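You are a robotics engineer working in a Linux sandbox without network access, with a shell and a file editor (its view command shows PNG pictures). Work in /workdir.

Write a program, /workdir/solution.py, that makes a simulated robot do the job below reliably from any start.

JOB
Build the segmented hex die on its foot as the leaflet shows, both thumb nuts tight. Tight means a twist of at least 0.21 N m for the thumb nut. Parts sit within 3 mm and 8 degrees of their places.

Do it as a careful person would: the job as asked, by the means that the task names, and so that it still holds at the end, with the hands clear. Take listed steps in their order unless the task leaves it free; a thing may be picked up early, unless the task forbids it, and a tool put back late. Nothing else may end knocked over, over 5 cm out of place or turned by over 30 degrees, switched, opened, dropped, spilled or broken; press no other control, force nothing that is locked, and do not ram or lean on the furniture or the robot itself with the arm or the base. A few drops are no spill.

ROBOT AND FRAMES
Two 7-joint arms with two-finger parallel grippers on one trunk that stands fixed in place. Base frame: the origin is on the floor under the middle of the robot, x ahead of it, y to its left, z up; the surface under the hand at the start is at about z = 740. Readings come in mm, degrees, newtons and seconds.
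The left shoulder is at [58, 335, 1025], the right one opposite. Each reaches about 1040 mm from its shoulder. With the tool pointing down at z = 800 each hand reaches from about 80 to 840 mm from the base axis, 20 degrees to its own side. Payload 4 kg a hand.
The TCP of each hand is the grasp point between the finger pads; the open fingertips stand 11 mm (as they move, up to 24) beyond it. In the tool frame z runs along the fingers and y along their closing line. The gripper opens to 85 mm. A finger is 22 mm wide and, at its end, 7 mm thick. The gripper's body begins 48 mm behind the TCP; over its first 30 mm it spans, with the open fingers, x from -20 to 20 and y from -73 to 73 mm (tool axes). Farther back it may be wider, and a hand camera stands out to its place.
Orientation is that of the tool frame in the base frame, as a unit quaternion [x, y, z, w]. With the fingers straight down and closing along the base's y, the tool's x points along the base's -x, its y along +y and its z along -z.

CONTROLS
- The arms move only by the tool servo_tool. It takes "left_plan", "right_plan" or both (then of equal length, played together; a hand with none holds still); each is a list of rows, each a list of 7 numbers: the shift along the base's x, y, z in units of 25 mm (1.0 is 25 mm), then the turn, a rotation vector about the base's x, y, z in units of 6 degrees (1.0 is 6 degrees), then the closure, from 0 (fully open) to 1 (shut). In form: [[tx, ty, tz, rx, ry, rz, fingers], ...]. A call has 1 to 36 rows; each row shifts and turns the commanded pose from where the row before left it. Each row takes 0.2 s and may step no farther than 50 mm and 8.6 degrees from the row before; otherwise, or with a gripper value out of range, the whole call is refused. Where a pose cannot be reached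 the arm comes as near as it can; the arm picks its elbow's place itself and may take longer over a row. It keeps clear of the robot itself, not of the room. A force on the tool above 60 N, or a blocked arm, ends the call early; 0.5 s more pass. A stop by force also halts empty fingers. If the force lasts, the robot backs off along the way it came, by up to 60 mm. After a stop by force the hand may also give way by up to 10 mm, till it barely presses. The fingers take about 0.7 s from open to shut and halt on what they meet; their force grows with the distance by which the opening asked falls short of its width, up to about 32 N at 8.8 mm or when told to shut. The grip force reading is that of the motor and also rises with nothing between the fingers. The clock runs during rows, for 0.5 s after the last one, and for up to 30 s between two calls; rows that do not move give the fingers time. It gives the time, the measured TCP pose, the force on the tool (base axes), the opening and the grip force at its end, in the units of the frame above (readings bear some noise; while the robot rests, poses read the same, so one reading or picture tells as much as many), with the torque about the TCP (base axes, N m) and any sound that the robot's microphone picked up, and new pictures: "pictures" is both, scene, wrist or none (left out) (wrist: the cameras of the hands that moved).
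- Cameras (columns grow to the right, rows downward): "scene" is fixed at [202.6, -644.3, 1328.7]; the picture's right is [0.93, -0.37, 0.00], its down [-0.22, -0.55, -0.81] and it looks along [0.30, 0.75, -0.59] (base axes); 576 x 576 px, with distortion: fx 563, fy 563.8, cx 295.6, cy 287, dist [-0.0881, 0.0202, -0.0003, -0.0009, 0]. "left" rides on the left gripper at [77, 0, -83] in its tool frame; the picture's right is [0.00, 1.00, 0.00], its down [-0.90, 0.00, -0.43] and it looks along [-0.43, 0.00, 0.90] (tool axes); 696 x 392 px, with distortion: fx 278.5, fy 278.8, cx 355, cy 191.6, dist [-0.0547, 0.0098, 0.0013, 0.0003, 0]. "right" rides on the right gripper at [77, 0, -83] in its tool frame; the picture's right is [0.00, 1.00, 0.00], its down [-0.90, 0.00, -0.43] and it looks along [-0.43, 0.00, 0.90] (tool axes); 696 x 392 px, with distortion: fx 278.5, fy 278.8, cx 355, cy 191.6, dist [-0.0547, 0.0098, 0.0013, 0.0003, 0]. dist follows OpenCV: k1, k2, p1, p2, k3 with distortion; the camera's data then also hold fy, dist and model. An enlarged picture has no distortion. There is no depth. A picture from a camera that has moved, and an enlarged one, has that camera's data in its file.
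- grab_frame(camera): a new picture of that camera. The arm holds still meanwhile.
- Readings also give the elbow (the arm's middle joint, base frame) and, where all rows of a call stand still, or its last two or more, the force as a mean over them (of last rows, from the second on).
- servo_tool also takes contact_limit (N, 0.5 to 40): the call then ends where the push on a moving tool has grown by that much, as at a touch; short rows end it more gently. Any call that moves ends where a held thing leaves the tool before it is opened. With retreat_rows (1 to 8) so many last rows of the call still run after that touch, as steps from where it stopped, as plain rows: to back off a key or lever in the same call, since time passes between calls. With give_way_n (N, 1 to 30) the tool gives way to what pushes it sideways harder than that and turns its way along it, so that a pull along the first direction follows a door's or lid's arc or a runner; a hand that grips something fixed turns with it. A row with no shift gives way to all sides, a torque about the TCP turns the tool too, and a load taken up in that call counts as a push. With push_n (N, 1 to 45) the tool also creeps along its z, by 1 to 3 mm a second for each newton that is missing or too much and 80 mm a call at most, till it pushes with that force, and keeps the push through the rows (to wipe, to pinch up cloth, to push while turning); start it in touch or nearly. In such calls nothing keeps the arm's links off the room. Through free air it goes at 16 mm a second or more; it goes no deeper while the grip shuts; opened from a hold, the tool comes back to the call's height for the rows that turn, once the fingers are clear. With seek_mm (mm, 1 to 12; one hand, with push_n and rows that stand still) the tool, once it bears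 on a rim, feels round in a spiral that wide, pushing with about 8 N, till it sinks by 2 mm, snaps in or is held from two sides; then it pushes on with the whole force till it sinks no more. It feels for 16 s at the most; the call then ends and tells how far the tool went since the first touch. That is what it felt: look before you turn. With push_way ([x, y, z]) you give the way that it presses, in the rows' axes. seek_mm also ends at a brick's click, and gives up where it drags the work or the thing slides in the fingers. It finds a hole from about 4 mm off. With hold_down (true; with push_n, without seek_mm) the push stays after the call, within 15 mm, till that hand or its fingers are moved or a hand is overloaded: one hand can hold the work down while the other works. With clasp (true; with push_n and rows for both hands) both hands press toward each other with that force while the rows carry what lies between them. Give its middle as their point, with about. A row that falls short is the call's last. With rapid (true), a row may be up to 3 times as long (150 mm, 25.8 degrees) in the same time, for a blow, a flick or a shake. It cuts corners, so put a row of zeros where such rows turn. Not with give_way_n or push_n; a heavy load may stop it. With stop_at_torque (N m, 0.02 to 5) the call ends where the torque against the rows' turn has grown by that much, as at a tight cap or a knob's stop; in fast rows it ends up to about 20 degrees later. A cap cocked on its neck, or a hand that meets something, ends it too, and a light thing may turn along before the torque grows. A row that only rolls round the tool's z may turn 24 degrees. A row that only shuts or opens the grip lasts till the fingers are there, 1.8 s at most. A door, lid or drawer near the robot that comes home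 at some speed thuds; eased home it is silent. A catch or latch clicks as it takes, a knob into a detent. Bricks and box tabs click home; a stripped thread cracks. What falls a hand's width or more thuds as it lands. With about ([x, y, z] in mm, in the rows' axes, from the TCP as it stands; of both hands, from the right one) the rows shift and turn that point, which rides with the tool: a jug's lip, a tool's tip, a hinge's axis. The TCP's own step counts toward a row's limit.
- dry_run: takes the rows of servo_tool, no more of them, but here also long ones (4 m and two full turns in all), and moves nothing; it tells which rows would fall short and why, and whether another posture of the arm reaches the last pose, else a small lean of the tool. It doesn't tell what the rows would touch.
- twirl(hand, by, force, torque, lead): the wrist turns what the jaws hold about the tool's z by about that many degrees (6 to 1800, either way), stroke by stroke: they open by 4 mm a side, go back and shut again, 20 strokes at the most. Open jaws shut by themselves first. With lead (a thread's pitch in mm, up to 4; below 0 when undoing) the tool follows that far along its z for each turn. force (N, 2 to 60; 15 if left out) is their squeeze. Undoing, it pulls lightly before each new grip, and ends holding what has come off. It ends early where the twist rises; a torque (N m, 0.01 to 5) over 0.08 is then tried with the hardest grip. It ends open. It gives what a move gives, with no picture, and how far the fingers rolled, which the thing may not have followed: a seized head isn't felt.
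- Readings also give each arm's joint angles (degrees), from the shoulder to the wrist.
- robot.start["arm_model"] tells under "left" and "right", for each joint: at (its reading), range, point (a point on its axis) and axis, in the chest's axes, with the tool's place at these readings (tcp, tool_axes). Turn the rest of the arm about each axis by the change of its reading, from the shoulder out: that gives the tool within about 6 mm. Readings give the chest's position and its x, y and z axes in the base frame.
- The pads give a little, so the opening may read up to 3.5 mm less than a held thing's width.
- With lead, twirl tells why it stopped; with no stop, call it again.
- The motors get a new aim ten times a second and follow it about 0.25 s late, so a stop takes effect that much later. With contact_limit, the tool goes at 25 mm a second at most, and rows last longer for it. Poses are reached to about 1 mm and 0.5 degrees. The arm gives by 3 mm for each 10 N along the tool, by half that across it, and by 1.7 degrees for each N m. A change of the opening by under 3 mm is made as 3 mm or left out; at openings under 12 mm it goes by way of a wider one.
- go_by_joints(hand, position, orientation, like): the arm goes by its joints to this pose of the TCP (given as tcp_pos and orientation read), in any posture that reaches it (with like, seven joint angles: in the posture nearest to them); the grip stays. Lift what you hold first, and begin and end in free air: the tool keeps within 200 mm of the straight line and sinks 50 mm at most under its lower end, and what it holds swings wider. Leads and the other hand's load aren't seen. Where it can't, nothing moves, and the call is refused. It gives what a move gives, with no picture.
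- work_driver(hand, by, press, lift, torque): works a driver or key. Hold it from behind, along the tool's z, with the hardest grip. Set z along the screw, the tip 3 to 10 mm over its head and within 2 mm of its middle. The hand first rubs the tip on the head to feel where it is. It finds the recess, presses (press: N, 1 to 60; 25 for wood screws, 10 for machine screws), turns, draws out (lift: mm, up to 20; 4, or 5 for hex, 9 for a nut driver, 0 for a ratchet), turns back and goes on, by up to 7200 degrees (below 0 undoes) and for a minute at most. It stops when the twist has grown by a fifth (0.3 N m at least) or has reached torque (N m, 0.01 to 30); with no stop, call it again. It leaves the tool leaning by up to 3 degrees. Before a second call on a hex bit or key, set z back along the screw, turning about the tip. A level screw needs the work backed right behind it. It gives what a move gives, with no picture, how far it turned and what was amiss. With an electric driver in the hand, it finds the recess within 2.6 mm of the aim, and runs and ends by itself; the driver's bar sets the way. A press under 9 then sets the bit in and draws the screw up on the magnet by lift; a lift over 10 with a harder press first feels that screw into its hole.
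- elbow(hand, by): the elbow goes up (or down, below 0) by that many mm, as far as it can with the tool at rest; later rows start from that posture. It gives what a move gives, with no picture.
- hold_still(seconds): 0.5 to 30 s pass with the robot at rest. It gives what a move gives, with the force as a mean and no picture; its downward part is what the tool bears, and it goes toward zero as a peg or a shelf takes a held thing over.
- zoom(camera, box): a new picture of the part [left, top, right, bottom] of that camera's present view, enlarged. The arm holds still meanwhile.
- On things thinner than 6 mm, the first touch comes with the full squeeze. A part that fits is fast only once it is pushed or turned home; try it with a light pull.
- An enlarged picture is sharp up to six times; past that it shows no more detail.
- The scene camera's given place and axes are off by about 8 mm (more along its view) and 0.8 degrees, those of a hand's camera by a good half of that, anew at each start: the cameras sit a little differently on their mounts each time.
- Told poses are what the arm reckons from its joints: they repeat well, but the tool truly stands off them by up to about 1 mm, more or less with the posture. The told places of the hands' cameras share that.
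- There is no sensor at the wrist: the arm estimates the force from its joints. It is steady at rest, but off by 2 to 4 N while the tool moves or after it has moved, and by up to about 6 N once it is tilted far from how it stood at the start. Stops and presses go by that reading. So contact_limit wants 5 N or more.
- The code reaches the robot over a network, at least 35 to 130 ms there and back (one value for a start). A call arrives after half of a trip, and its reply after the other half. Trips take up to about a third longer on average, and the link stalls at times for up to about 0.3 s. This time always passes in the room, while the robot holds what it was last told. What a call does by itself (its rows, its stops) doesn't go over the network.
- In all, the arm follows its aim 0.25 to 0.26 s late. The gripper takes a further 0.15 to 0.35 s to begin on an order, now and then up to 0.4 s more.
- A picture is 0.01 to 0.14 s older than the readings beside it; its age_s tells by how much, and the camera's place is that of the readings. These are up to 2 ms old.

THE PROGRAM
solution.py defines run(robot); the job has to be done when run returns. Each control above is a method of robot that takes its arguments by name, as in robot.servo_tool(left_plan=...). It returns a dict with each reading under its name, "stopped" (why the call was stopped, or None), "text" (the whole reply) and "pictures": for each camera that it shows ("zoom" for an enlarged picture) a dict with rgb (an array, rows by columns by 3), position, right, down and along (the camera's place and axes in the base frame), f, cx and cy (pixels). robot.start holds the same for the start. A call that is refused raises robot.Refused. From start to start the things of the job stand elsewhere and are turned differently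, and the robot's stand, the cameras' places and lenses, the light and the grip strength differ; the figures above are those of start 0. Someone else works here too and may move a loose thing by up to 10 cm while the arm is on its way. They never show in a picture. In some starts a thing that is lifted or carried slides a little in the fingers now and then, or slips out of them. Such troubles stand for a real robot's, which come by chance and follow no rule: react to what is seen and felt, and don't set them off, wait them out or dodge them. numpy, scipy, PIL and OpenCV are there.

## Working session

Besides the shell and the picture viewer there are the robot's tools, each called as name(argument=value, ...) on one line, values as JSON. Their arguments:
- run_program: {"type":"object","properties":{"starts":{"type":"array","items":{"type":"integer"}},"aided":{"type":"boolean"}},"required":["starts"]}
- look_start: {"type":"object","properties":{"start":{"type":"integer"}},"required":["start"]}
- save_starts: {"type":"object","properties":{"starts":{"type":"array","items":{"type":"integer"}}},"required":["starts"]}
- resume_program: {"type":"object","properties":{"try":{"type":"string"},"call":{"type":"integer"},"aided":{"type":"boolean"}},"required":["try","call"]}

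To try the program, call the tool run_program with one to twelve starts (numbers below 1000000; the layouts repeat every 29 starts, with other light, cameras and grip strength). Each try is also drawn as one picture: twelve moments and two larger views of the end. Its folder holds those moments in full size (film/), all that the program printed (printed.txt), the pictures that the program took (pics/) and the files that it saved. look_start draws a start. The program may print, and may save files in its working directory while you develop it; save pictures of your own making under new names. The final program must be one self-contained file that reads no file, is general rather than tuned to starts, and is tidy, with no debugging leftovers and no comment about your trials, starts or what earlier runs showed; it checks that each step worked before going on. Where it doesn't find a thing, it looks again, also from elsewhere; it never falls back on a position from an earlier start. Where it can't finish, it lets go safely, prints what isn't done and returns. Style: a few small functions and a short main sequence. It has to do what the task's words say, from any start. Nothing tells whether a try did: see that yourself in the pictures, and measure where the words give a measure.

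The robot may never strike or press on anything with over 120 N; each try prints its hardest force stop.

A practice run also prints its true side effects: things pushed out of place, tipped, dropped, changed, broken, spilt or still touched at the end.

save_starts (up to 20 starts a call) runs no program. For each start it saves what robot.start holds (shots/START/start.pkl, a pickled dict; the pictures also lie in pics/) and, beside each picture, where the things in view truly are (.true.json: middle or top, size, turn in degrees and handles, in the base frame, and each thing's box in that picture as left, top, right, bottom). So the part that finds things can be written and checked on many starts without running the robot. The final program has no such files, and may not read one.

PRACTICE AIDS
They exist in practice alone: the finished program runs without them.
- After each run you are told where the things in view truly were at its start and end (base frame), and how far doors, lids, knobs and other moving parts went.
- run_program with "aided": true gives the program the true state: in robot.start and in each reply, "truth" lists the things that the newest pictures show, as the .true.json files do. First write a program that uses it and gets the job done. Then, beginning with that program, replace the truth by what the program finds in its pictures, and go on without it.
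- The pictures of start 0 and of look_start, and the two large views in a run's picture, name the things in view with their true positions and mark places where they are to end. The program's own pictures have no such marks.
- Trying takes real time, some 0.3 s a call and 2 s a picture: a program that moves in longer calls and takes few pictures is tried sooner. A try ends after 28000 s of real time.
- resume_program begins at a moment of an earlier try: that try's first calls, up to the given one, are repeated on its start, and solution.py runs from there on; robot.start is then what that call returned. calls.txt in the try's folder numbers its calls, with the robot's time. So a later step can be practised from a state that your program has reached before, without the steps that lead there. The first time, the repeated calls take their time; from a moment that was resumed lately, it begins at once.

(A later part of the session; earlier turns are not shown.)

View /workdir/tmp/s103.png

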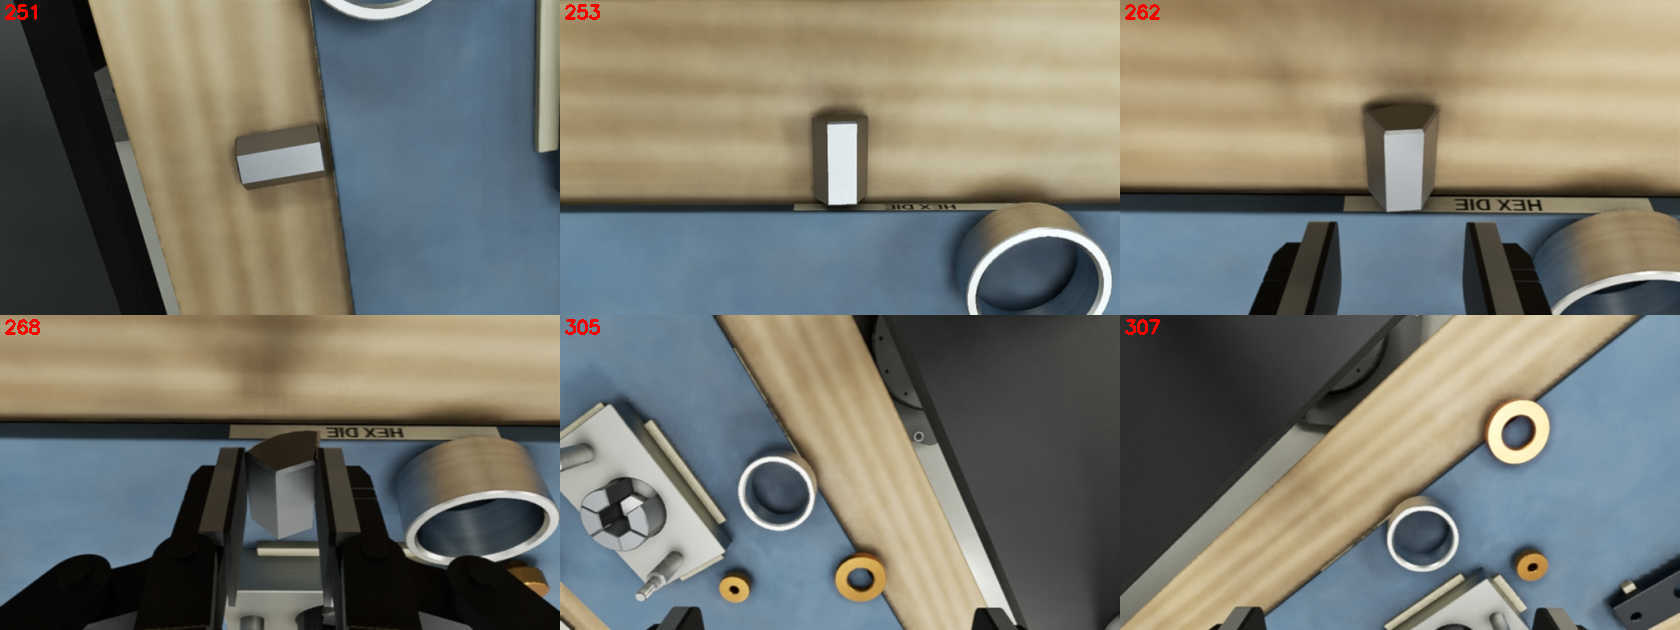

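```bash
cd /workdir && cat src/f_plan.py src/d_bench.py
```

```text
# ---------------------------------------------------------------- planning grips

BODY = np.array([[[-20, -76, -95], [20, 76, -48]], [[-43, -43, -260], [43, 43, -82]],
                 [[-57, -18, -123], [-31, 18, -83]], [[30, -24, -125], [101, 24, -82]],
                 [[30, -46, -166], [82, 46, -145]], [[-50, -50, -360], [50, 50, -260]]])
PAD_HALF, PAD_LENGTH = 11, 37
SPARE_GAP = 8


def box_points(box, spacing):
    axes = [np.linspace(low, high, int(np.ceil((high - low) / spacing)) + 1) for low, high in box.T]
    points = np.stack(np.meshgrid(*axes), -1).reshape(-1, 3)
    return points[((points == box[0]) | (points == box[1])).any(1)]


@functools.lru_cache(None)
def tool_points(gap):
    """Points all over the hand, in the tool's frame."""
    fingers = [box_points(box, 4 if k % 5 < 2 else 9) for k, box in enumerate(finger_boxes(gap))]
    return np.concatenate(fingers + [box_points(box + [[-3], [3]], 14) for box in BODY])


def clearance(heights, T, points):
    """How far the points, moved by a pose, stay over a height map."""
    points = moved(T, points)
    return (points[:, 2] - height_at(heights, points)).min()


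def way_out(tool):
    """The steepest direction in which open jaws leave what lies between them."""
    return unit(Z - tool[:3, 1] * tool[2, 1])


@functools.lru_cache(None)
def pinch(part, azimuth):
    """The width of a part between the jaws, the points that they touch on either side, and their middle."""
    closing = turn(Z, azimuth) @ Y
    shape, sides, extremes = part.shape, [], []
    for way in (closing, -closing):
        short = (shape.points @ way).max() - shape.points @ way
        facing = np.maximum(shape.first @ way, shape.second @ way) > 0.96
        sides.append(shape.points[(short < 0.35) | facing & (short < 1.6) & (not part.round)])
        extremes.append(shape.points[short < 0.35].mean(0))
    return round(float(np.ptp(shape.points @ closing)), 1), sides, sum(extremes) / 2 * [1, 1, 0]


def grip(part, azimuth, pitch, height, depth):
    """The tool's pose in a part's frame, its tips `depth` beyond the point at `height` on the line of touch."""
    width, _, middle = pinch(part, azimuth)
    rotation = turn(Z, azimuth) @ turn(Y, pitch) @ DOWN
    return pose(middle + [0, 0, height] + rotation[:, 2] * (depth - tip_reach(width)), rotation)


def weakness(part, azimuth, G):
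    """How poorly the pads hold a part: by how little they overlap it, and how far off its middle."""
    width, sides, _ = pinch(part, azimuth)
    worst = 0
    for side in sides:
        points = moved(inverse(G), side)
        behind = tip_reach(width) - points[:, 2]
        margins = np.minimum(PAD_HALF - np.abs(points[:, 0]), np.minimum(behind, PAD_LENGTH - behind))
        held = side[margins > 0]
        if len(held) < 3 or margins.max() < 1.2:
            return np.inf
        span = np.ptp(held, axis=0).max()
        worst = max(worst, 3 / min(margins.max(), 5) + 8 / np.clip(span, 1, 16) + abs(held[:, 2].mean()) / 25)
    return worst


def room_to_take(heights, tool, width):
    """How far the hand stays over the obstacles as it comes in open and shuts."""
    open_points = tool_points(width + SPARE_GAP)
    return min(clearance(heights, tool, tool_points(width)), clearance(heights, tool, open_points),
               clearance(heights, shifted(tool, 12 * way_out(tool)), open_points))


def tilt_of(tool):
    return angle_between(tool[:3, 2], -Z)


class Move:
    """A way to take a thing: its pose, the tool's pose in its frame, and how it may be set down on the way."""

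    def __init__(self, cost, T, G, width, downs=(), floor=False):
        self.cost, self.T, self.G, self.width, self.downs, self.floor = cost, T, G, width, downs, floor
        self.hand = self.joints = None


def both_ways(part, azimuth):
    """A pinch, and the same from the other side if the part's symmetry does not give that."""
    return (azimuth, azimuth + 180)[:1 + len(part.spins) % 2]


def building_grips(thing, heights):
    """The grips from which a thing can be built in straight away."""
    part, moves = thing.part, []
    for T, (rank, tip) in itertools.product(part.alike(thing.pose), enumerate(part.tips)):
        for azimuth in both_ways(part, part.pinches[0]):
            G, width = grip(part, azimuth, 0, tip, 0), pinch(part, azimuth)[0]
            if tilt_of(T @ G) < 40 and room_to_take(heights, T @ G, width) > 0.8:
                moves.append(Move(rank + 2 * abs((T @ G)[2, 1]), T, G, width))
    return moves


def turning_grips(thing, heights):
    """The grips from which a thing can be set down upright or, failing that, nearer to it or somewhere else."""
    part, moves = thing.part, []
    for T, azimuth in itertools.product(part.alike(thing.pose)[::1 + part.round], part.pinches):
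        lying, sides = -T[2, :3], [turn(Z, azimuth) @ way for way in (X, -X) if T[2, 2] < -0.5]
        landings = [(0, -Z, 1.5), *((2, side, 1.5) for side in sides), (2.5, -Z, -2.4), (7, lying, -2.4)]
        closing, width = T[:3, :3] @ turn(Z, azimuth) @ Y, pinch(part, azimuth)[0]
        if abs(closing[2]) > 0.65 or part.flips and T[2, 2] < -0.5:
            continue
        if abs(closing[2]) < min(0.2, 4.8 / width):
            T = pose(T[:3, 3], aligning(closing, closing * [1, 1, 0]) @ T[:3, :3])
        for azimuth, pitch in itertools.product(both_ways(part, azimuth), range(-180, 180, 5)):
            if tilt_of(T @ grip(part, azimuth, pitch, 0, 0)) > 50:
                continue
            for height, depth in itertools.product(np.linspace(-part.half, part.half, 3 if part.round else 9), (9, 5)):
                tool = T @ grip(part, azimuth, pitch, height, depth)
                lift = max(0, 0.5 - room_to_take(heights, tool, width))
                G = inverse(T) @ shifted(tool, lift * way_out(tool) / way_out(tool)[2])
                cost = weakness(part, azimuth, G) + tilt_of(tool) / 100 + 10 * abs(closing[2])
                for extra, down, least_room in landings if cost < np.inf else ():
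                    landed = landing_pose(part, down) @ G
                    room = moved(landed, tool_points(width))[:, 2].min()
                    if room > least_room and tilt_of(landed) < 76:
                        floor = room_to_take(heights, T @ G, width) < 0.6 and weakness(part, azimuth, G) > 1.9
                        cost += extra + tilt_of(landed) / 100 + 1 / max(room, 1.5)
                        moves.append(Move(cost, T, G, width, (down, lying), floor))
                        break
    return sorted(moves, key=lambda move: move.cost)


def landing_pose(part, down):
    """A part's pose on a floor through the origin, with one of its own directions pointing down."""
    rotation = aligning(down, -Z)
    return pose([0, 0, -(part.shape.points @ rotation[2]).min()], rotation)


def room_over(heights, level):
    """A map of the distance to the nearest thing that is higher than a level."""
    return cv2.distanceTransform((heights < level).astype(np.uint8), cv2.DIST_L2, 5)


def free_spots(bench, heights, radius):
    """Places on the board with this much room around them."""
    spots = moved(bench.foot, list(itertools.product(range(-260, 261, 20), range(-108, 109, 18), [BOARD_Z])))
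    return spots[height_at(room_over(heights, spots[0, 2] + 1), spots) > radius]


def handy(hand, heights, T):
    """Whether a part that rests in this pose is easy to take again: from above or, if it lies, aslant from its top."""
    axis = T[:3, 2] if T[2, 2] > -0.9 else Z
    rotation = turn(Z, heading(axis)) @ turn(Y, angle_between(axis, Z) / 2) @ DOWN
    tools = [pose(T[:3, 3] + 22 * Z, rotation @ turn(Z, yaw)) for yaw in (0, 180)]
    return any(clearance(heights, tool, tool_points(40)) > 0 and hand.posture(tool)[1] < 2 for tool in tools)


def plan_landing(bench, heights, hand, part, G, down, start, fall=4):
    """The tool's pose for setting a held part down on the board, from `fall` over it at the most, or None."""
    landed, options = landing_pose(part, down) @ G, []
    points = tool_points(round(np.ptp(moved(inverse(G), part.skin)[:, 1])) + SPARE_GAP)
    short = max(0, 1.5 - moved(landed, points)[:, 2].min())
    if short > fall:
        return None
    spots = free_spots(bench, heights, part.shape.radius + 22)
    for spot in spots[np.argsort(np.linalg.norm(spots - hand.chain(start)[0][:3, 3], axis=1))]:
        for yaw in range(0, 360, 30):
            tool = pose(spot + short * Z, turn(Z, yaw)) @ landed
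            if clearance(heights, tool, points) > 1:
                joints, strain = hand.posture(tool)
                if joints is not None and hand.posture(shifted(tool, [0, 0, 70]))[0] is not None:
                    awkward = not handy(hand, heights, tool @ inverse(G))
                    options.append((awkward, strain + np.abs(joints - start).sum() / 200, len(options), tool))
        if sum(not option[0] for option in options) > 40:
            break
    return min(options)[-1] if options else None


def build_poses(part, place, G):
    """The tool's poses for building a part in, where the fingers keep off the studs."""
    tools = [place @ spin @ G for spin in part.spins]
    if part in (P_RING, P_WASHER):
        tools = [tool for tool in tools if abs(tool[:3, 1] @ place[:3, 0]) < 0.6]
    return tools


def plan_move(bench, hands, thing, place):
    """The easiest way to take a thing toward its place with one of the hands, or None."""
    heights, options = widened(bench.obstacles(but=thing), 2), []

    def reached(moves):
        for move, (rank, hand) in itertools.product(moves, enumerate(hands)):
            tool = move.T @ move.G
            joints, strain = hand.posture(tool)
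            if joints is not None and hand.posture(shifted(tool, 60 * way_out(tool)))[0] is not None:
                move = copy.copy(move)
                move.hand, move.joints = hand, joints
                move.cost += rank + strain + np.abs(joints - hand.joints).sum() / 600
                yield move

    ends = {}
    for move in reached(building_grips(thing, heights)):
        key = move.hand, move.G.tobytes()
        if key not in ends:
            ends[key] = [move.hand.posture(tool) for tool in build_poses(thing.part, place, move.G)]
        move.cost += min(strain + (np.abs(joints - move.joints).sum() / 400 if strain < np.inf else 0)
                         for joints, strain in ends[key])
        if move.cost < np.inf:
            options.append(move)
    if options:
        return min(options, key=lambda move: move.cost)
    for move in sorted(itertools.islice(reached(turning_grips(thing, heights)), 80), key=lambda move: move.cost)[::4]:
        if plan_landing(bench, heights, move.hand, thing.part, move.G, move.downs[0], move.joints) is not None:
            move.cost += 10
            return move
    return None


# ---------------------------------------------------------------- what lies where

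MAP_CORNER, MAP_SIZE = np.array([-100, -1000]), (1300, 2000)
FIXTURES = [(0, 0, *BOARD_HALF, BOARD_Z), (-240, 88, 5, 29, -16), (-160, 88, 5, 29, -16),
            (0, 0, 46, 49, -16), (0, 0, 74, 24, -16), (0, 0, 66, 40, 0)]
AROUND = np.array([[1, 1, 0], [-1, 1, 0], [-1, -1, 0], [1, -1, 0]])
PATCH = 72
LOOSE = np.array([4, 4, 2, 8, 8, 12.0])


class Thing:
    def __init__(self, part, place, evidence=0.0, share=0.0):
        self.part, self.pose, self.evidence, self.share = part, place, evidence, share

    @property
    def centre(self):
        return self.pose[:3, 3]

    @property
    def skin(self):
        return moved(self.pose, self.part.skin)

    def overlaps(self, other):
        if np.linalg.norm(self.centre - other.centre) > self.part.shape.radius + other.part.shape.radius:
            return False
        return any(b.part.encloses(moved(inverse(b.pose), a.centre + (a.skin - a.centre) * scale)).any()
                   for a, b in ((self, other), (other, self)) for scale in (0.2, 0.5, 0.8))


def paint(heights, points):
    """Raises a height map, within the points' outline, to the highest of them."""
    cells = np.rint((points[:, :2] - MAP_CORNER) * 8).astype(np.int32)[:, ::-1]
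    low, high = np.maximum(cells.min(0) // 8, 0), cells.max(0) // 8 + 2
    window = heights[low[1]:high[1], low[0]:high[0]]
    if window.size:
        outline = cv2.convexHull((cells - low * 8).astype(np.int32))
        inside = cv2.fillConvexPoly(np.zeros(window.shape, np.uint8), outline, 1, shift=3) > 0
        window[inside] = np.maximum(window[inside], points[:, 2].max())


def map_cells(points):
    return np.rint(points[..., :2]).astype(np.int32) @ np.array([MAP_SIZE[1], 1], np.int32)


def height_at(heights, points):
    return heights.take(map_cells(points[..., :2] - MAP_CORNER), mode="clip")


def widened(heights, margin):
    """A height map with all that stands on it made wider, or narrower, by a margin."""
    return (cv2.dilate if margin > 0 else cv2.erode)(heights, np.ones((2 * abs(margin) + 1,) * 2))


def settled(floor, part, rotation, places):
    """The centres at which a part, turned so, rests on a height map over these places."""
    points = part.skin @ rotation.T
    points = points[(points[:, 2] < points[:, 2].min() + 26) & (part.normals @ rotation[2] < 0)]
    under = floor.take(map_cells(places[:, :2] - MAP_CORNER) + map_cells(points)[:, None], mode="clip")
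    return np.c_[places[:, :2], (under - points[:, 2:].astype(np.float32)).max(0)]


def best_views(views, point, count=3):
    """The views that hold a point farthest inside their frames."""
    margins = [np.minimum(view.project(point), view.size - view.project(point)).min() / view.scale(point)
               for view in views]
    return [views[k] for k in np.argsort(margins)[::-1][:count] if margins[k] > 0]


def guesses(floor, rests, views, centre, patches, choose=best_views):
    """Coarse poses at which parts may lie, within some square patches about a centre; the likeliest first.

    `rests` holds, for each part, groups of turns to try.
    """
    found, cells = [], np.arange(1.5, PATCH, 3) - PATCH / 2
    grid = np.dstack(np.meshgrid(cells, cells, [0])).reshape(-1, 3)
    for view in views:
        view.map_edges(centre)
    for i, j in itertools.product(*(np.arange(count) - (count - 1) / 2 for count in patches)):
        middle = centre + [PATCH * i, PATCH * j, 0]
        near = choose(views, middle)
        for part in rests if near else ():
            for rotations in rests[part]:
                centres = [settled(floor, part, rotation, grid + middle) for rotation in rotations]
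                scores = np.array([sweep(part.shape, *rest, near) for rest in zip(rotations, centres)]) / len(near)
                best = scores.max(0).reshape(len(cells), -1)
                for k in np.flatnonzero((best == widened(best, 3)) & (best > 7)):
                    n = scores[:, k].argmax()
                    found.append(Thing(part, pose(centres[n][k], rotations[n]), scores[n, k]))
    return sorted(found, key=lambda thing: -thing.evidence)


def locate(part, height, views, centre, patches, slack):
    """The best fit of a large thing that stands at about a given height."""
    floor, found = np.full(MAP_SIZE, height, np.float32), [Thing(part, None)]
    for guess in guesses(floor, {part: part.rests}, views, centre, patches, lambda views, _: views)[:4]:
        place = fit(part.shape, guess.pose, views, np.array(slack), (4, 4, 3, 2.5) + COARSE)
        found.append(Thing(part, place, *support(part.shape, place, views)))
    return max(found, key=lambda thing: thing.evidence)


class Bench:
    """The foot on its board, the leaflet, the loose parts and those built in."""

    def __init__(self, foot):
        self.foot, self.loose, self.built, self.tightened = foot, [], {}, set()
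        self.leaflet = None  #D
        self.ground = np.full(MAP_SIZE, foot[2, 3] + TABLE_Z, np.float32)
        for x, y, half_x, half_y, top in FIXTURES:
            paint(self.ground, moved(foot, AROUND * [half_x, half_y, 0] + [x, y, top]))
        self.firm, self.inset = self.ground.copy(), widened(self.ground, -4)
        for x in (-STUD_X, STUD_X):
            paint(self.firm, moved(foot, stud(x).corners(7, 37)))
            paint(self.firm, moved(foot, stud(x).corners(4.5, STUD_TOP)))
        self.fixed = self.firm.copy()

    def stand_leaflet(self, panel):
        """Takes the leaflet, and the room behind its front, as an obstacle; parts lean on it but do not rest on it."""
        self.leaflet = panel  #D
        for x in np.arange(-LEAFLET_HALF[0], LEAFLET_HALF[0], 2):
            edge = moved(panel, [[x, LEAFLET_HALF[1] + 3, 1], [x, -LEAFLET_HALF[1] - 3, 1]])
            paint(self.fixed, np.r_[edge, edge - 200 * unit(panel[:3, 2] * [1, 1, 0])])
        self.inset = np.where(self.fixed > self.firm, widened(self.fixed, -4), self.inset)

    def place(self, step):
        return self.foot @ PLACES[step][1]

    def steps_left(self):
        return [step for step in range(len(PLACES)) if step not in self.built]

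    def wanted(self, part):
        return part.count - sum(thing.part is part for thing in self.built.values())

    def likely(self, part):
        """The best-seen loose things of a kind, as many as are still wanted."""
        things = sorted((thing for thing in self.loose if thing.part is part), key=lambda thing: -thing.evidence)
        return things[:self.wanted(part)]

    def misses(self, part):
        return len(self.likely(part)) < self.wanted(part)

    def forget(self, thing):
        """Drops what was taken to lie loose where this thing is."""
        self.loose = [other for other in self.loose if not thing.overlaps(other)]

    def obstacles(self, but=None):
        heights = self.fixed.copy()
        for thing in itertools.chain(self.built.values(), *map(self.likely, PARTS)):
            if thing is not but:
                paint(heights, thing.skin)
        return heights

    def hiders(self, but=None):
        return [(FOOT, self.foot)] + [(thing.part.shape, thing.pose) for thing in self.built.values()
                                      if thing is not but]

    def has_room(self, thing):
        """Whether a pose keeps out of the board, the leaflet, the foot and what is built."""
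        inner, core = thing.centre + (thing.skin - thing.centre) * 0.7, moved(thing.pose, thing.part.core)
        over_pocket = np.linalg.norm((inner - self.foot[:3, 3])[:, :2], axis=1) < 24
        return ((inner[:, 2] + 2 + 8 * over_pocket > height_at(self.inset, inner)).all()
                and sum(shape.contains(moved(inverse(T), core)).mean() for shape, T in self.hiders()) < 0.15)

    def refined(self, thing, views):
        shape, views = thing.part.shape, best_views(views, thing.centre)
        others = self.hiders() if np.linalg.norm(thing.centre - self.foot[:3, 3]) < 150 else ()
        place = fit(shape, thing.pose, views, LOOSE, COARSE[1:], others)
        evidence, share = support(shape, place, views, others)
        return Thing(thing.part, self.levelled(thing.part, place), evidence / max(len(views), 2), share)

    def levelled(self, part, place):
        """A pose made plumb or level if it nearly is, and then kept out of the ground."""
        axis = place[:3, 2]
        for straight in (Z * np.sign(axis[2]), axis * [1, 1, 0]):
            if angle_between(axis, straight) < 4:
                place = pose(place[:3, 3], aligning(axis, straight) @ place[:3, :3])
                sunk = height_at(self.ground, place[:3, 3]) - moved(place, part.skin)[:, 2].min()
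                return shifted(place, sunk * Z) if -1.5 < sunk < 2.5 else place
        return place

    def identify(self, views, centre, patches, fallen=None):
        """Finds the loose parts within some patches about a centre, in place of those known there.

        They are sought in their usual rests; a kind that has `fallen` is sought in all poses.
        """
        floor = (self.firm if fallen else self.ground).copy()
        for thing in self.built.values():
            paint(floor, thing.skin)
        rests = {fallen: fallen.tumbles} if fallen else {part: part.rests for part in PARTS if self.wanted(part)}
        trials = [guess for guess in guesses(widened(floor, -2), rests, views, centre, patches)
                  if guess.evidence > 0.4 * guess.part.shape.radius and self.has_room(guess)]

        def within(thing, margin):
            return (np.abs(thing.centre - centre)[:2] < np.array(patches) * PATCH / 2 + margin).all()

        trials += [thing for thing in self.loose if within(thing, 25)]
        found = []
        for thing in sorted((self.refined(trial, views) for trial in trials), key=lambda trial: -trial.evidence):
            if thing.share > 0.42 and self.has_room(thing) and not any(map(thing.overlaps, found)):
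                found.append(thing)
        self.loose = found + [thing for thing in self.loose
                              if not within(thing, 0) and not any(map(thing.overlaps, found))]
        return found
```

```bash
cd /workdir && cat > solution.py <<'E'
def run(robot):
    s = robot.start
    print({k: v for k, v in s.items() if k not in ("pictures", "arm_model", "truth", "text")})
    print(s.get("text"))
    r = robot.grab_frame(camera="scene")
    print([(t["name"], t.get("middle")) for t in r.get("truth", []) if "segment" in t["name"]])
    robot.grab_frame(camera="right")
E
cat tmp/dbg.py | head -80; cat build.py
```

```text
import pickle, time, base64, traceback
np.set_printoptions(precision=2,suppress=True,linewidth=200)
NOTES=open('notes.txt','w'); LOG=[]; CALLS=[0]; T0=time.time(); STATE=None
def fmt(a):
    if isinstance(a,(float,np.floating)): return '%.2f'%a
    if isinstance(a,(tuple,list)): return '('+' '.join(map(fmt,a))+')'
    return str(a)
def note(*a,draw=None):
    print('[%d]'%CALLS[0],*map(fmt,a),file=NOTES,flush=True)
    if draw:
        v,S,T=draw; im=v.rgb.copy()
        for u,w in v.project(moved(T,S.points[v.shown(S,T)])): cv2.circle(im,(int(u*4),int(w*4)),3,(255,0,0),-1,cv2.LINE_AA,2)
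        cv2.imwrite('d%04d_%s.jpg'%(CALLS[0],a[0].replace(' ','')),im[...,::-1])
def things(ts): return [(PARTS.index(t.part),t.pose,t.evidence,t.share) for t in ts]
def snapshot(bench,hands,step,action):
    st=dict(call=CALLS[0],foot=bench.foot,leaflet=bench.leaflet,tightened=set(bench.tightened),action=action.__name__,loads=[things([h.load] if h.load else []) for h in hands],loose=things(bench.loose),built=dict(zip(bench.built,things(bench.built.values()))),hands=[(h.mount,h.bias,h.closure,h.aim,h.offsets.copy(),h.weights.copy()) for h in hands])
    LOG.append(dict(tag='state',**st)); note('== step',step,action.__name__,'clock',hands[0].robot.last['clock'],'real %.0f cpu %.0f'%(time.time()-T0,time.process_time()))
    if time.time()-T0>CAP: raise Done
    return ORDER(bench,hands,step)
class Done(BaseException): pass
def ORDER(bench,hands,step): return step
CAP=6000
def restored(hands):
    if STATE is None: return None
    st=pickle.loads(base64.b64decode(STATE)); b=Bench(st['foot'])
    if st['leaflet'] is not None: b.stand_leaflet(st['leaflet'])
    b.loose=[Thing(PARTS[k],*r) for k,*r in st['loose']]; b.built={s:Thing(PARTS[k],*r) for s,(k,*r) in st['built'].items()}
    for h,r in zip(hands,st['hands']): h.mount,h.bias,h.closure,h.aim,h.offsets,h.weights=r; h.read(h.reply)
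    for k,*r in st.get('astray',[]): b.loose.append(Thing(PARTS[k],*r))
    for h,l in zip(hands,st.get('loads',[])):
        for k,*r in l: h.load=Thing(PARTS[k],*r)
    b.tightened=st.get('tightened',set()); CALLS[0]=st['call']+2
    return b
class Proxy:
    def __init__(s,r):
        s.r=r; s.start=s.last=dict(r.start); s.Refused=r.Refused; s.f=open('trace.txt','w')
        if STATE: s.start['pictures']={c:r.grab_frame(camera=c)['pictures'][c] for c in ('left','right')}
    def __getattr__(s,n):
        def call(**k):
            try: r=getattr(s.r,n)(**k)
            except s.r.Refused as e: note('REFUSED',n,e); raise
            CALLS[0]+=1
            if 'heard' in r.get('text',''): note('HEARD',[l for l in r['text'].split('\n') if 'heard' in l])
            if n not in('zoom','grab_frame','dry_run'):
                s.last=r; side=k.get('hand') or ('left' if 'left_plan' in k else 'right'); plan=np.array(k.get(side+'_plan',[[0]*7]))
                s.f.write('%d %s %s rows%d d%s c%.2f %s -> %s F%s gap%.1f j%s %s\n'%(CALLS[0],n,side[0],len(plan),plan[:,:3].sum(0)*25,plan[-1,6],{a:b for a,b in k.items() if a not in(side+'_plan','hand','like','orientation')},r[side+'_tcp_pos'],r[side+'_contact_force'],r[side+'_finger_gap'],np.round(r[side+'_joint angles']).astype(int),r['stopped'] or ''))
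                extra=[l for l in r['text'].split('\n') if not l.startswith(('left_','right_','clock','chest','stopped')) and 'joints allow' not in l]
                if extra: s.f.write('      '+' | '.join(extra)+'\n')
                s.f.flush()
            return r
        return call
_view=Hand.view
def _logged(self,point,span):
    v=_view(self,point,span)
    LOG.append(dict(tag='view',call=CALLS[0],side=self.side,f=v.focal,c=v.centre,tool=v.tool,mount=v.mount,gap=v.gap,point=point,load=self.load and (PARTS.index(self.load.part),self.load.pose,self.gap)))
    return v
Hand.view=_logged
_run=run
def run(robot):
    try: _run(Proxy(robot))
    except Done: pass
    except Exception: print(traceback.format_exc()[-700:])
    finally: pickle.dump(LOG,open('log.pkl','wb')); print('end real %.0f cpu %.0f calls %d mem %d'%(time.time()-T0,time.process_time(),CALLS[0],__import__('resource').getrusage(0).ru_maxrss/1024))
"""build.py [final] | [RUN CALL] [+extra.py]: concatenates the sources into solution.py"""
import sys,glob,pickle,base64,re
args=sys.argv[1:]; src=''.join(open(f).read() for f in sorted(glob.glob('/workdir/src/*.py')))
extra=''.join(open(a[1:]).read() for a in args if a[0]=='+'); args=[a for a in args if a[0]!='+']
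if args==['final']:
    src=src.replace('restored(hands) or explore(hands)  #D','explore(hands)')
    src=''.join(l for l in src.splitlines(True) if not l.rstrip().endswith('#D'))
else:
    src+='\n'+open('/workdir/tmp/dbg.py').read()+extra
    if args:
        st=[e for e in pickle.load(open(f'/workdir/runs/{args[0]}/log.pkl','rb')) if e['tag']=='state' and e['call']==int(args[1])][0]
        src+='STATE=%r\n'%base64.b64encode(pickle.dumps(st))
open('/workdir/solution.py','w').write(src); compile(src,'solution.py','exec'); print(len(src.splitlines()),'lines')
```

resume_program(try="035_start103", call=235, aided=true)

```text
start 103: the program ran to its end; ended at 524 s after 2 calls; force stops 0; side effects: hexdie segment4 is still touched; picture: runs/036_start103/film.png
truly, at the start (base frame, mm): carbide segment middle [425.0, -168.0, 770.0], turned 69.0 degrees; carbide segment middle [283.0, -231.0, 770.0], turned -146.0 degrees; carbide segment middle [506.0, -290.0, 770.0], turned 79.0 degrees; carbide segment middle [254.0, -74.0, 747.0], turned -90.0 degrees; carbide segment middle [473.0, -118.0, 770.0], turned 152.0 degrees; carbide segment middle [359.0, -307.0, 770.0], turned 47.0 degrees; stress ring middle [300.0, 6.0, 765.0], turned 1.0 degrees; hexagon setting bar middle [429.0, -323.0, 782.0], turned 70.0 degrees; face washer middle [283.0, 113.0, 756.0], turned 146.0 degrees; clamp plate middle [493.0, 160.0, 764.0], turned -90.0 degrees; thumb nut middle [525.0, -51.0, 760.0], turned -110.0 degrees; thumb nut middle [386.0, 62.0, 760.0], turned 28.0 degrees; hex die leaflet middle [674.0, -3.0, 873.0], turned -91.0 degrees; die foot middle [405.0, -40.0, 794.0], turned -90.0 degrees; hex die board middle [405.0, -40.0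, 750.0], turned -90.0 degrees
truly, at the end (base frame, mm): carbide segment middle [390.0, -32.0, 786.0], turned 150.0 degrees; carbide segment middle [405.0, -57.0, 786.0], turned -90.0 degrees; carbide segment middle [-30.0, 38.0, 829.0], turned 128.0 degrees; carbide segment middle [420.0, -31.0, 786.0], turned 30.0 degrees; stress ring middle [300.0, 6.0, 765.0], turned 1.0 degrees; hexagon setting bar middle [429.0, -323.0, 782.0], turned 70.0 degrees; face washer middle [283.0, 113.0, 756.0], turned 146.0 degrees; clamp plate middle [493.0, 160.0, 764.0], turned -90.0 degrees; thumb nut middle [525.0, -51.0, 760.0], turned -110.0 degrees; thumb nut middle [386.0, 62.0, 760.0], turned 28.0 degrees; cloth middle [526.0, -720.0, 761.0], its own corners [[436.0, -805.0, 750.0], [436.0, -699.0, 747.0], [604.0, -714.0, 741.0], [538.0, -823.0, 746.0]], 23% lying open; die foot middle [405.0, -40.0, 794.0], turned -90.0 degrees; hex die board middle [405.0, -40.0, 750.0], turned -90.0 degrees
{'stopped': None, 'clock': 523.8, 'left_tcp_pos': [-6.5, 31.9, 842.5], 'left_orientation': [0.884, -0.237, -0.402, -0.012], 'left_contact_force': [0.2, 0.5, -3.2], 'left_torque': [-0.25, 0.26, -0.03], 'left_finger_gap': 20.8, 'left_finger_force': 21.3, 'left_joint angles': [52.4, 43.4, -21.1, 116.4, -28.1, 55.7, -18.9], 'left_elbow': [240.0, 106.1, 1332.1], 'right_tcp_pos': [379.8, -600.2, 1080.0], 'right_orientation': [0.499, 0.866, 0.001, 0.002], 'right_contact_force': [-0.1, 0.5, 0.3], 'right_torque': [0.07, 0.04, 0.12], 'right_finger_gap': 85.2, 'right_finger_force': 0.1, 'right_joint angles': [-66.6, 18.2, -36.7, 82.2, 10.7, 83.0, 150.1], 'right_elbow': [104.8, -450.1, 1426.2], "left joints allow a turn about the tool's z of": [310.0, -180.0], 'chest position': [-0.0, 0.0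, 1024.8], 'chest axes': [[1.0, 0.0, 0.0], [0.0, 1.0, 0.0], [0.0, 0.0, 1.0]]}
clock: 523.8
left_tcp_pos: [-6.5, 31.9, 842.5]
left_orientation: [0.884, -0.237, -0.402, -0.012]
left_contact_force: [0.2, 0.5, -3.2]
left_torque: [-0.25, 0.26, -0.03]
left_finger_gap: 20.8
left_finger_force: 21.3
left_joint angles: [52.4, 43.4, -21.1, 116.4, -28.1, 55.7, -18.9]
left_elbow: [240.0, 106.1, 1332.1]
right_tcp_pos: [379.8, -600.2, 1080.0]
right_orientation: [0.499, 0.866, 0.001, 0.002]
right_contact_force: [-0.1, 0.5, 0.3]
right_torque: [0.07, 0.04, 0.12]
right_finger_gap: 85.2
right_finger_force: 0.1
right_joint angles: [-66.6, 18.2, -36.7, 82.2, 10.7, 83.0, 150.1]
right_elbow: [104.8, -450.1, 1426.2]
left joints allow a turn about the tool's z of: [310.0, -180.0]
chest position: [-0.0, 0.0, 1024.8]
chest axes: [[1.0, 0.0, 0.0], [0.0, 1.0, 0.0], [0.0, 0.0, 1.0]]
[('carbide segment', None), ('carbide segment', None), ('carbide segment', None), ('carbide segment', None), ('carbide segment', None)]
```

```bash
cd /workdir && cp tmp/solution_final_b.py solution.py && cat tmp/lib.py; cat tmp/t18.py; cat src/bb_parts.py | head -80; ls tmp/*.py | tr '\n' ' '
```

```text
import pickle, glob, time, sys, json
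import os
for _f in sorted(glob.glob('/workdir/src/*.py')): exec(compile(open(_f).read(),_f,'exec'))
np.set_printoptions(precision=2,suppress=True,linewidth=200)
def load(run): return pickle.load(open(f'/workdir/runs/{run}/log.pkl','rb'))
def mkview(e,mount=None): return View(e['pic'],e['tool'],e['mount'] if mount is None else mount,e['gap'])
def mont(ims,name,cols=2):
    h,w=max(i.shape[0] for i in ims),max(i.shape[1] for i in ims); rows=(len(ims)+cols-1)//cols; o=np.zeros((rows*h,cols*w,3),np.uint8)
    for k,i in enumerate(ims): o[k//cols*h:k//cols*h+i.shape[0],k%cols*w:k%cols*w+i.shape[1]]=i
    cv2.imwrite(name,o[...,::-1])
def draw(v,items,sc=1,im=None,col=(255,0,0)):
    im=cv2.resize(v.rgb,None,fx=sc,fy=sc,interpolation=cv2.INTER_CUBIC) if im is None else im
    for S,T in items:
        idx=v.shown(S,T)
        for u,w in v.project(moved(T,S.points[idx])): cv2.circle(im,(int(round((u+.5)*sc*4-2)),int(round((w+.5)*sc*4-2))),2,col,-1,cv2.LINE_AA,2)
    return im
def crop(v,im,p,mm,size=230):
    sc=im.shape[1]/v.rgb.shape[1]; u=(v.project(np.array(p,float))+.5)*sc-.5; k=size/(mm*v.scale(p)*sc)
    return cv2.warpAffine(im,np.array([[k,0,size/2-k*u[0]],[0,k,size/2-k*u[1]]]),(size,size),flags=cv2.INTER_CUBIC)
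NAMES={'carbide segment':P_SEGMENT,'stress ring':P_RING,'hexagon setting bar':P_BAR,'face washer':P_WASHER,'clamp plate':P_PLATE,'thumb nut':P_NUT}
def tilt(T): return angle_between(T[:3,2],Z)
def match(th,truth):
    c=[t for t in truth if NAMES.get(t['name']) is th.part]; t=min(c,key=lambda t:np.linalg.norm(th.centre-t['centre'])); return t,np.linalg.norm(th.centre-t['centre'])
def views_of(run):
    out={}
    for e in load(run):
        if e['tag']=='view': out[e['call']]=e
    return out
def getview(run,e):
    rgb=cv2.imread(f"/workdir/runs/{run}/pics/{PICNO(run,e['call']):03d}_zoom.png")[...,::-1].copy()
    return View(dict(rgb=rgb,f=e['f'],cx=e['c'][0],cy=e['c'][1]),e['tool'],e['mount'],e['gap'])
def PICNO(run,call): return call
def state(run,call=None):
    st=[e for e in load(run) if e['tag']=='state' and (call is None or e['call']<=call)][-1]; b=Bench(st['foot'])
    if st['leaflet'] is not None: b.stand_leaflet(st['leaflet'])
    b.loose=[Thing(PARTS[k],*r) for k,*r in st['loose']]; b.built={s:Thing(PARTS[k],*r) for s,(k,*r) in st['built'].items()}
    return b
def note(*a,**k): pass
def all_views(run,only=None):
    V=[e for e in load(run) if e['tag']=='view']; P=sorted(glob.glob(f'/workdir/runs/{run}/pics/*zoom.png'),key=lambda p:int(os.path.basename(p).split('_')[0])); out={}
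    for e,p in zip(V,P):
        if only is None or only(e['call']):
            out[e['call']]=View(dict(rgb=cv2.imread(p)[...,::-1].copy(),f=e['f'],cx=e['c'][0],cy=e['c'][1]),e['tool'],e['mount'],e['gap']); out[e['call']].e=e
    return out
class Rb: pass
def hands_of(st):
    rb=Rb(); rb.start=pickle.load(open(f'/workdir/shots/{st}/start.pkl','rb')); H=[Hand(rb,'right'),Hand(rb,'left')]; H[0].other,H[1].other=H[::-1]; return H
def showplan(B,H,t,step=None):
    t0=time.process_time(); part=t.part; F=B.foot
    place=B.place(step if step is not None else [k for k,(q,p) in enumerate(PLACES) if q is part][0]); h=H[int(t.centre[1]>0)]; m=plan_move(B,[h,h.other],t,place)
    if m is None: return print('   NO PLAN',part.name,t.centre,t.pose[2,:3],'%.1fs'%(time.process_time()-t0))
    tool=m.T@m.G; s='   %s %s down%s %s cost %.1f tilt %.0f cz %.2f w %.1f'%(part.name,t.centre-F[:3,3],-t.pose[2,:3],m.hand.side,m.cost,tilt_of(tool),tool[2,1],m.width)
    if m.downs:
        la=plan_landing(B,widened(B.obstacles(t),2),m.hand,part,m.G,m.downs[0],m.joints)
        s+=' -> down %s land %s axis %s tip %s'%(m.downs[0],la[:3,3]-F[:3,3],la[:3,2],moved(m.G,[0,0,tip_reach(m.width)]))
        h=m.hand; h.aim=h.pose=shifted(tool,45*way_out(tool)); h.joints=h.posture(h.aim)[0]; h.gap=m.width; h.load=Thing(part,inverse(m.G))
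        out=[]; h.line=lambda T,step,via: out.extend(via+[T]); glide(h,shifted(la,22*Z),B.obstacles(t))
        s+=' path %d zmax %.0f'%(len(out),max(moved(T@h.load.pose,part.skin)[:,2].min() for T in out)-F[2,3]+24); h.load=None
    print(s,'%.1fs'%(time.process_time()-t0)); return m
import os; os.environ['OMP_NUM_THREADS']=os.environ['OPENBLAS_NUM_THREADS']='1'
exec(open('/workdir/tmp/lib.py').read())
cv2.setNumThreads(1)
import multiprocessing as mp
H=hands_of(14)
STANCES={P_SEGMENT:[-Z,X,-X,turn(Z,120)@X],P_RING:[-Z,X],P_BAR:[-Z,X],P_WASHER:[-Z,X],P_PLATE:[-Z],P_NUT:[-Z,Z,X,tipped(50)]}
def make(seed):
    rng=np.random.default_rng(seed)
    F=pose([rng.choice([405,405,455,505,555]),rng.choice([-140,-90,-40,10,60]),776],turn(Z,-90)); B=Bench(F)
    B.stand_leaflet(pose(F[:3,3]+[250,rng.uniform(-120,120),99],aligning(Z,np.array([-np.sin(np.radians(30)),0,np.cos(np.radians(30))]))@np.eye(3)) if False else LEAF(F,rng))
    part=[P_SEGMENT,P_SEGMENT,P_RING,P_BAR,P_WASHER,P_PLATE,P_NUT,P_NUT][rng.integers(8)]; k=rng.integers(len(STANCES[part])) if rng.random()<.6 else 0
    while True:
        p=F[:3,3]+[rng.uniform(-220,220),rng.uniform(-380,380),0]
        T=pose(p,turn(Z,rng.uniform(0,360)))@landing_pose(part,STANCES[part][k]); T[2,3]-=F[2,3]
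        sk=moved(T,part.skin); ring=np.array([sk+[a,b,0] for a in(-8,8) for b in (-8,8)]).reshape(-1,3); h=height_at(B.fixed,ring)
        if np.ptp(h)<1 and h.max()<755 and sk[:,0].min()>185: T[2,3]+=h.max(); break
    return B,Thing(part,T,100,1),k
L0=state('023_start14')
def LEAF(F,rng): return shifted(L0.leaflet,F[:3,3]-L0.foot[:3,3]+[0,rng.uniform(0,200),0])
class Stop(Exception): pass
def job(seed):
    B,t,k=make(seed); part=t.part; step=[s for s,(q,p) in enumerate(PLACES) if q is part][0]
    out='%d foot%s %s k%d %s'%(seed,B.foot[:2,3],part.name,k,np.round(t.centre)); n=0; res='LOOP'
    for h in H: h.joints=h.posture(upright_tool([430,230*h.sign,1060],20*h.sign))[0]; h.pose=h.aim=h.chain(h.joints)[0]
    for n in range(6):
        B.loose=[t]; h=H[int(t.centre[1]>0)]
        class V: pass
        def view(point,span,h=h): v=V(); v.eye=moved(h.pose,h.mount[:3,3]); return v
        h.view=view; h.jaws=lambda g:None
        def trav(hand,goal,heights): hand.pose=goal; hand.joints=hand.posture(goal)[0]
        globals()['travel']=trav
        nv=len(close_views(h,B,t.centre))
        if nv<2: out+=' VIEWS%d'%nv
        m=plan_move(B,[h,h.other],t,B.place(step))
        if m is None: res='NOPLAN'; break
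        if not m.downs: res='ok'; break
        la=plan_landing(B,widened(B.obstacles(t),2),m.hand,part,m.G,m.downs[0],m.joints)
        t=Thing(part,la@inverse(m.G),100,1); out+=' -> %s(%.0f)'%(np.round(t.centre[:2]),tilt(t.pose))
    return res,n,out
if __name__=='__main__':
    a,b=map(int,sys.argv[1:3])
    with mp.Pool(os.cpu_count()) as P: R=P.map(job,range(a,b) if len(sys.argv)<4 else [int(x) for x in sys.argv[3].split(",")],1)
    import collections; print(collections.Counter((r[0],r[1]) for r in R))
    for r in R:
        if r[0]!='ok' or r[1]>2 or 'VIEWS' in r[2]: print(*r)
LEAFLET_HALF, LEAFLET_LEAN = np.array([148.5, 210]), 30
LEAFLET = Shape(prism(rectangle(*LEAFLET_HALF), -1, 0, 0.2), spacing=6)


def angles(span, step):
    return np.linspace(-span / 2, span / 2, max(1, round(span / step)), endpoint=False)


class Part:
    """A kind of thing.

    stances: the ways it rests, as (its own direction that points down, the range of yaw that looks different).
    folds, flips: its symmetry about its axis, and whether it is the same upside down.
    pinches: the turns about its axis at which the jaws can hold it; the first suits building it in.
    tips: how high over its middle the fingertips may be for that, the best first.
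    entry: how high over the foot the things stand that it is lowered over or between.
    fall: how high over its seat it may be let go.
    """

    def __init__(self, name, shape, stances, count=1, folds=1, flips=True, pinches=(0,), tips=(), entry=28, fall=0):
        self.name, self.shape, self.count, self.pinches, self.tips = name, shape, count, pinches, tips
        self.round, self.flips, self.entry, self.fall = folds > 6, flips, entry, fall
        self.spins = [pose(rotation=turn(Z, 360 * k / folds)) for k in range(folds)]
        self.planes = ConvexHull(shape.points).equations
        thinned = np.unique(np.round(shape.points / 3), axis=0, return_index=True)[1]
        self.skin, self.normals = shape.points[thinned], (shape.first + shape.second)[thinned]
        spread = np.random.default_rng(0).uniform(self.skin.min(0), self.skin.max(0), (600, 3))
        self.core, self.half = spread[shape.contains(spread)], shape.points[:, 2].max()
        self.slimmest = min(np.ptp(shape.points @ turn(Z, azimuth) @ Y) for azimuth in pinches)
        self.rests = [[turn(Z, yaw) @ aligning(down, -Z) for yaw in angles(span, 230 / shape.radius)]
                      for down, span in stances]

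    def tumbles(self):
        """Turns that cover all the ways it may have fallen, in groups by how far its axis leans."""
        step = np.clip(230 / self.shape.radius, 7, 15)
        rolls = angles(360 / len(self.spins), max(7, 230 / np.abs(self.skin[:, :2]).max()))
        return [[turn(Z, yaw) @ turn(Y, lean) @ turn(Z, roll)
                 for yaw in angles(360, step / np.sin(np.radians(lean))) for roll in rolls]
                for lean in np.arange(step / 2, 90 if self.flips else 180, step)]

    def encloses(self, points, depth=1):
        return (points @ self.planes[:, :3].T + self.planes[:, 3]).max(1) < -depth

    def alike(self, T):
        """The poses that look the same as this one."""
        if self.round and abs(T[2, 2]) < 0.995:
            T = T @ pose(rotation=turn(Z, heading(T[2])))
        ends = [T, T @ pose(rotation=turn(X, 180))] if self.flips else [T]
        return [end @ spin for end in ends for spin in self.spins]


def tipped(degrees):
    return turn(Y, degrees) @ -Z


P_FOOT = Part("foot", FOOT, [(-Z, 180)])
P_LEAFLET = Part("leaflet", LEAFLET, [(tipped(90 - LEAFLET_LEAN), 40)])
P_SEGMENT = Part("segment", SEGMENT, [(-Z, 360), (X, 180), (-X, 180), (turn(Z, 120) @ X, 360)], count=6,
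                 pinches=(90, 0, 60, 120), tips=(7.5,), fall=11)
P_RING = Part("stress ring", RING, [(-Z, 0), (tipped(20), 360), (X, 180)], folds=24, tips=(-3, 3))
P_BAR = Part("hex bar", BAR, [(-Z, 60), (X, 180)], folds=6, pinches=(30, 0), tips=(8, 18), fall=10)
P_WASHER = Part("washer", WASHER, [(-Z, 0), (tipped(25), 360), (X, 180)], folds=24, tips=(-2.8, -0.5),
                entry=STUD_TOP)
P_PLATE = Part("clamp plate", PLATE, [(-Z, 180)], folds=2, tips=(-2.8,), entry=STUD_TOP)
P_NUT = Part("thumb nut", NUT, [(-Z, 0), (Z, 0), (tipped(24), 360), (tipped(50), 360), (X, 360)], count=2,
             folds=24, flips=False, tips=(-2.5, 0.5), entry=STUD_TOP, fall=9)
PARTS = P_SEGMENT, P_RING, P_BAR, P_WASHER, P_PLATE, P_NUT

# The leaflet's order, with each place in the foot's frame.
PLACES = [*((P_SEGMENT, pose(rotation=turn(Z, 60 * k)) @ pose([SEGMENT_RADIUS + 0.15, 0, 10]))
            for k in (0, 2, 4, 1, 3, 5)),
          (P_RING, pose([0, 0, 13])), (P_BAR, pose([0, 0, 30])), (P_WASHER, pose([0, 0, 32.5])),
          (P_PLATE, pose([0, 0, 41.5])), (P_NUT, pose([-STUD_X, 0, 54])), (P_NUT, pose([STUD_X, 0, 54]))]
tmp/ba0.py tmp/base0.py tmp/collect.py tmp/dbg.py tmp/e1.py tmp/e2.py tmp/e20.py tmp/e21.py tmp/e22.py tmp/ed.py tmp/ik0.py tmp/kin0.py tmp/lib.py tmp/lib29.py tmp/lib_old.py tmp/lint.py tmp/meas.py tmp/meas2.py tmp/mk29.py tmp/mkmodes.py tmp/models0.py tmp/modes.py tmp/moved.py tmp/noise.py tmp/sheet.py tmp/slides.py tmp/solution_final_a.py tmp/solution_final_b.py tmp/t1.py tmp/t10.py tmp/t11.py tmp/t12.py tmp/t13.py tmp/t14.py tmp/t15.py tmp/t15o.py tmp/t16.py tmp/t17.py tmp/t18.py tmp/t19.py tmp/t2.py tmp/t20.py tmp/t20o.py tmp/t21.py tmp/t22.py tmp/t23.py tmp/t24.py tmp/t25.py tmp/t26.py tmp/t27.py tmp/t28.py tmp/t29.py tmp/t3.py tmp/t30.py tmp/t31.py tmp/t32.py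 tmp/t33.py tmp/t34.py tmp/t35.py tmp/t36.py tmp/t37.py tmp/t4.py tmp/t5.py tmp/t6.py tmp/t7.py tmp/t8.py tmp/t9.py tmp/v.py tmp/x1.py tmp/x2.py tmp/x29.py tmp/x3.py tmp/x4.py tmp/x5.py tmp/x6.py tmp/x7.py tmp/x9.py tmp/xdrop.py 
```

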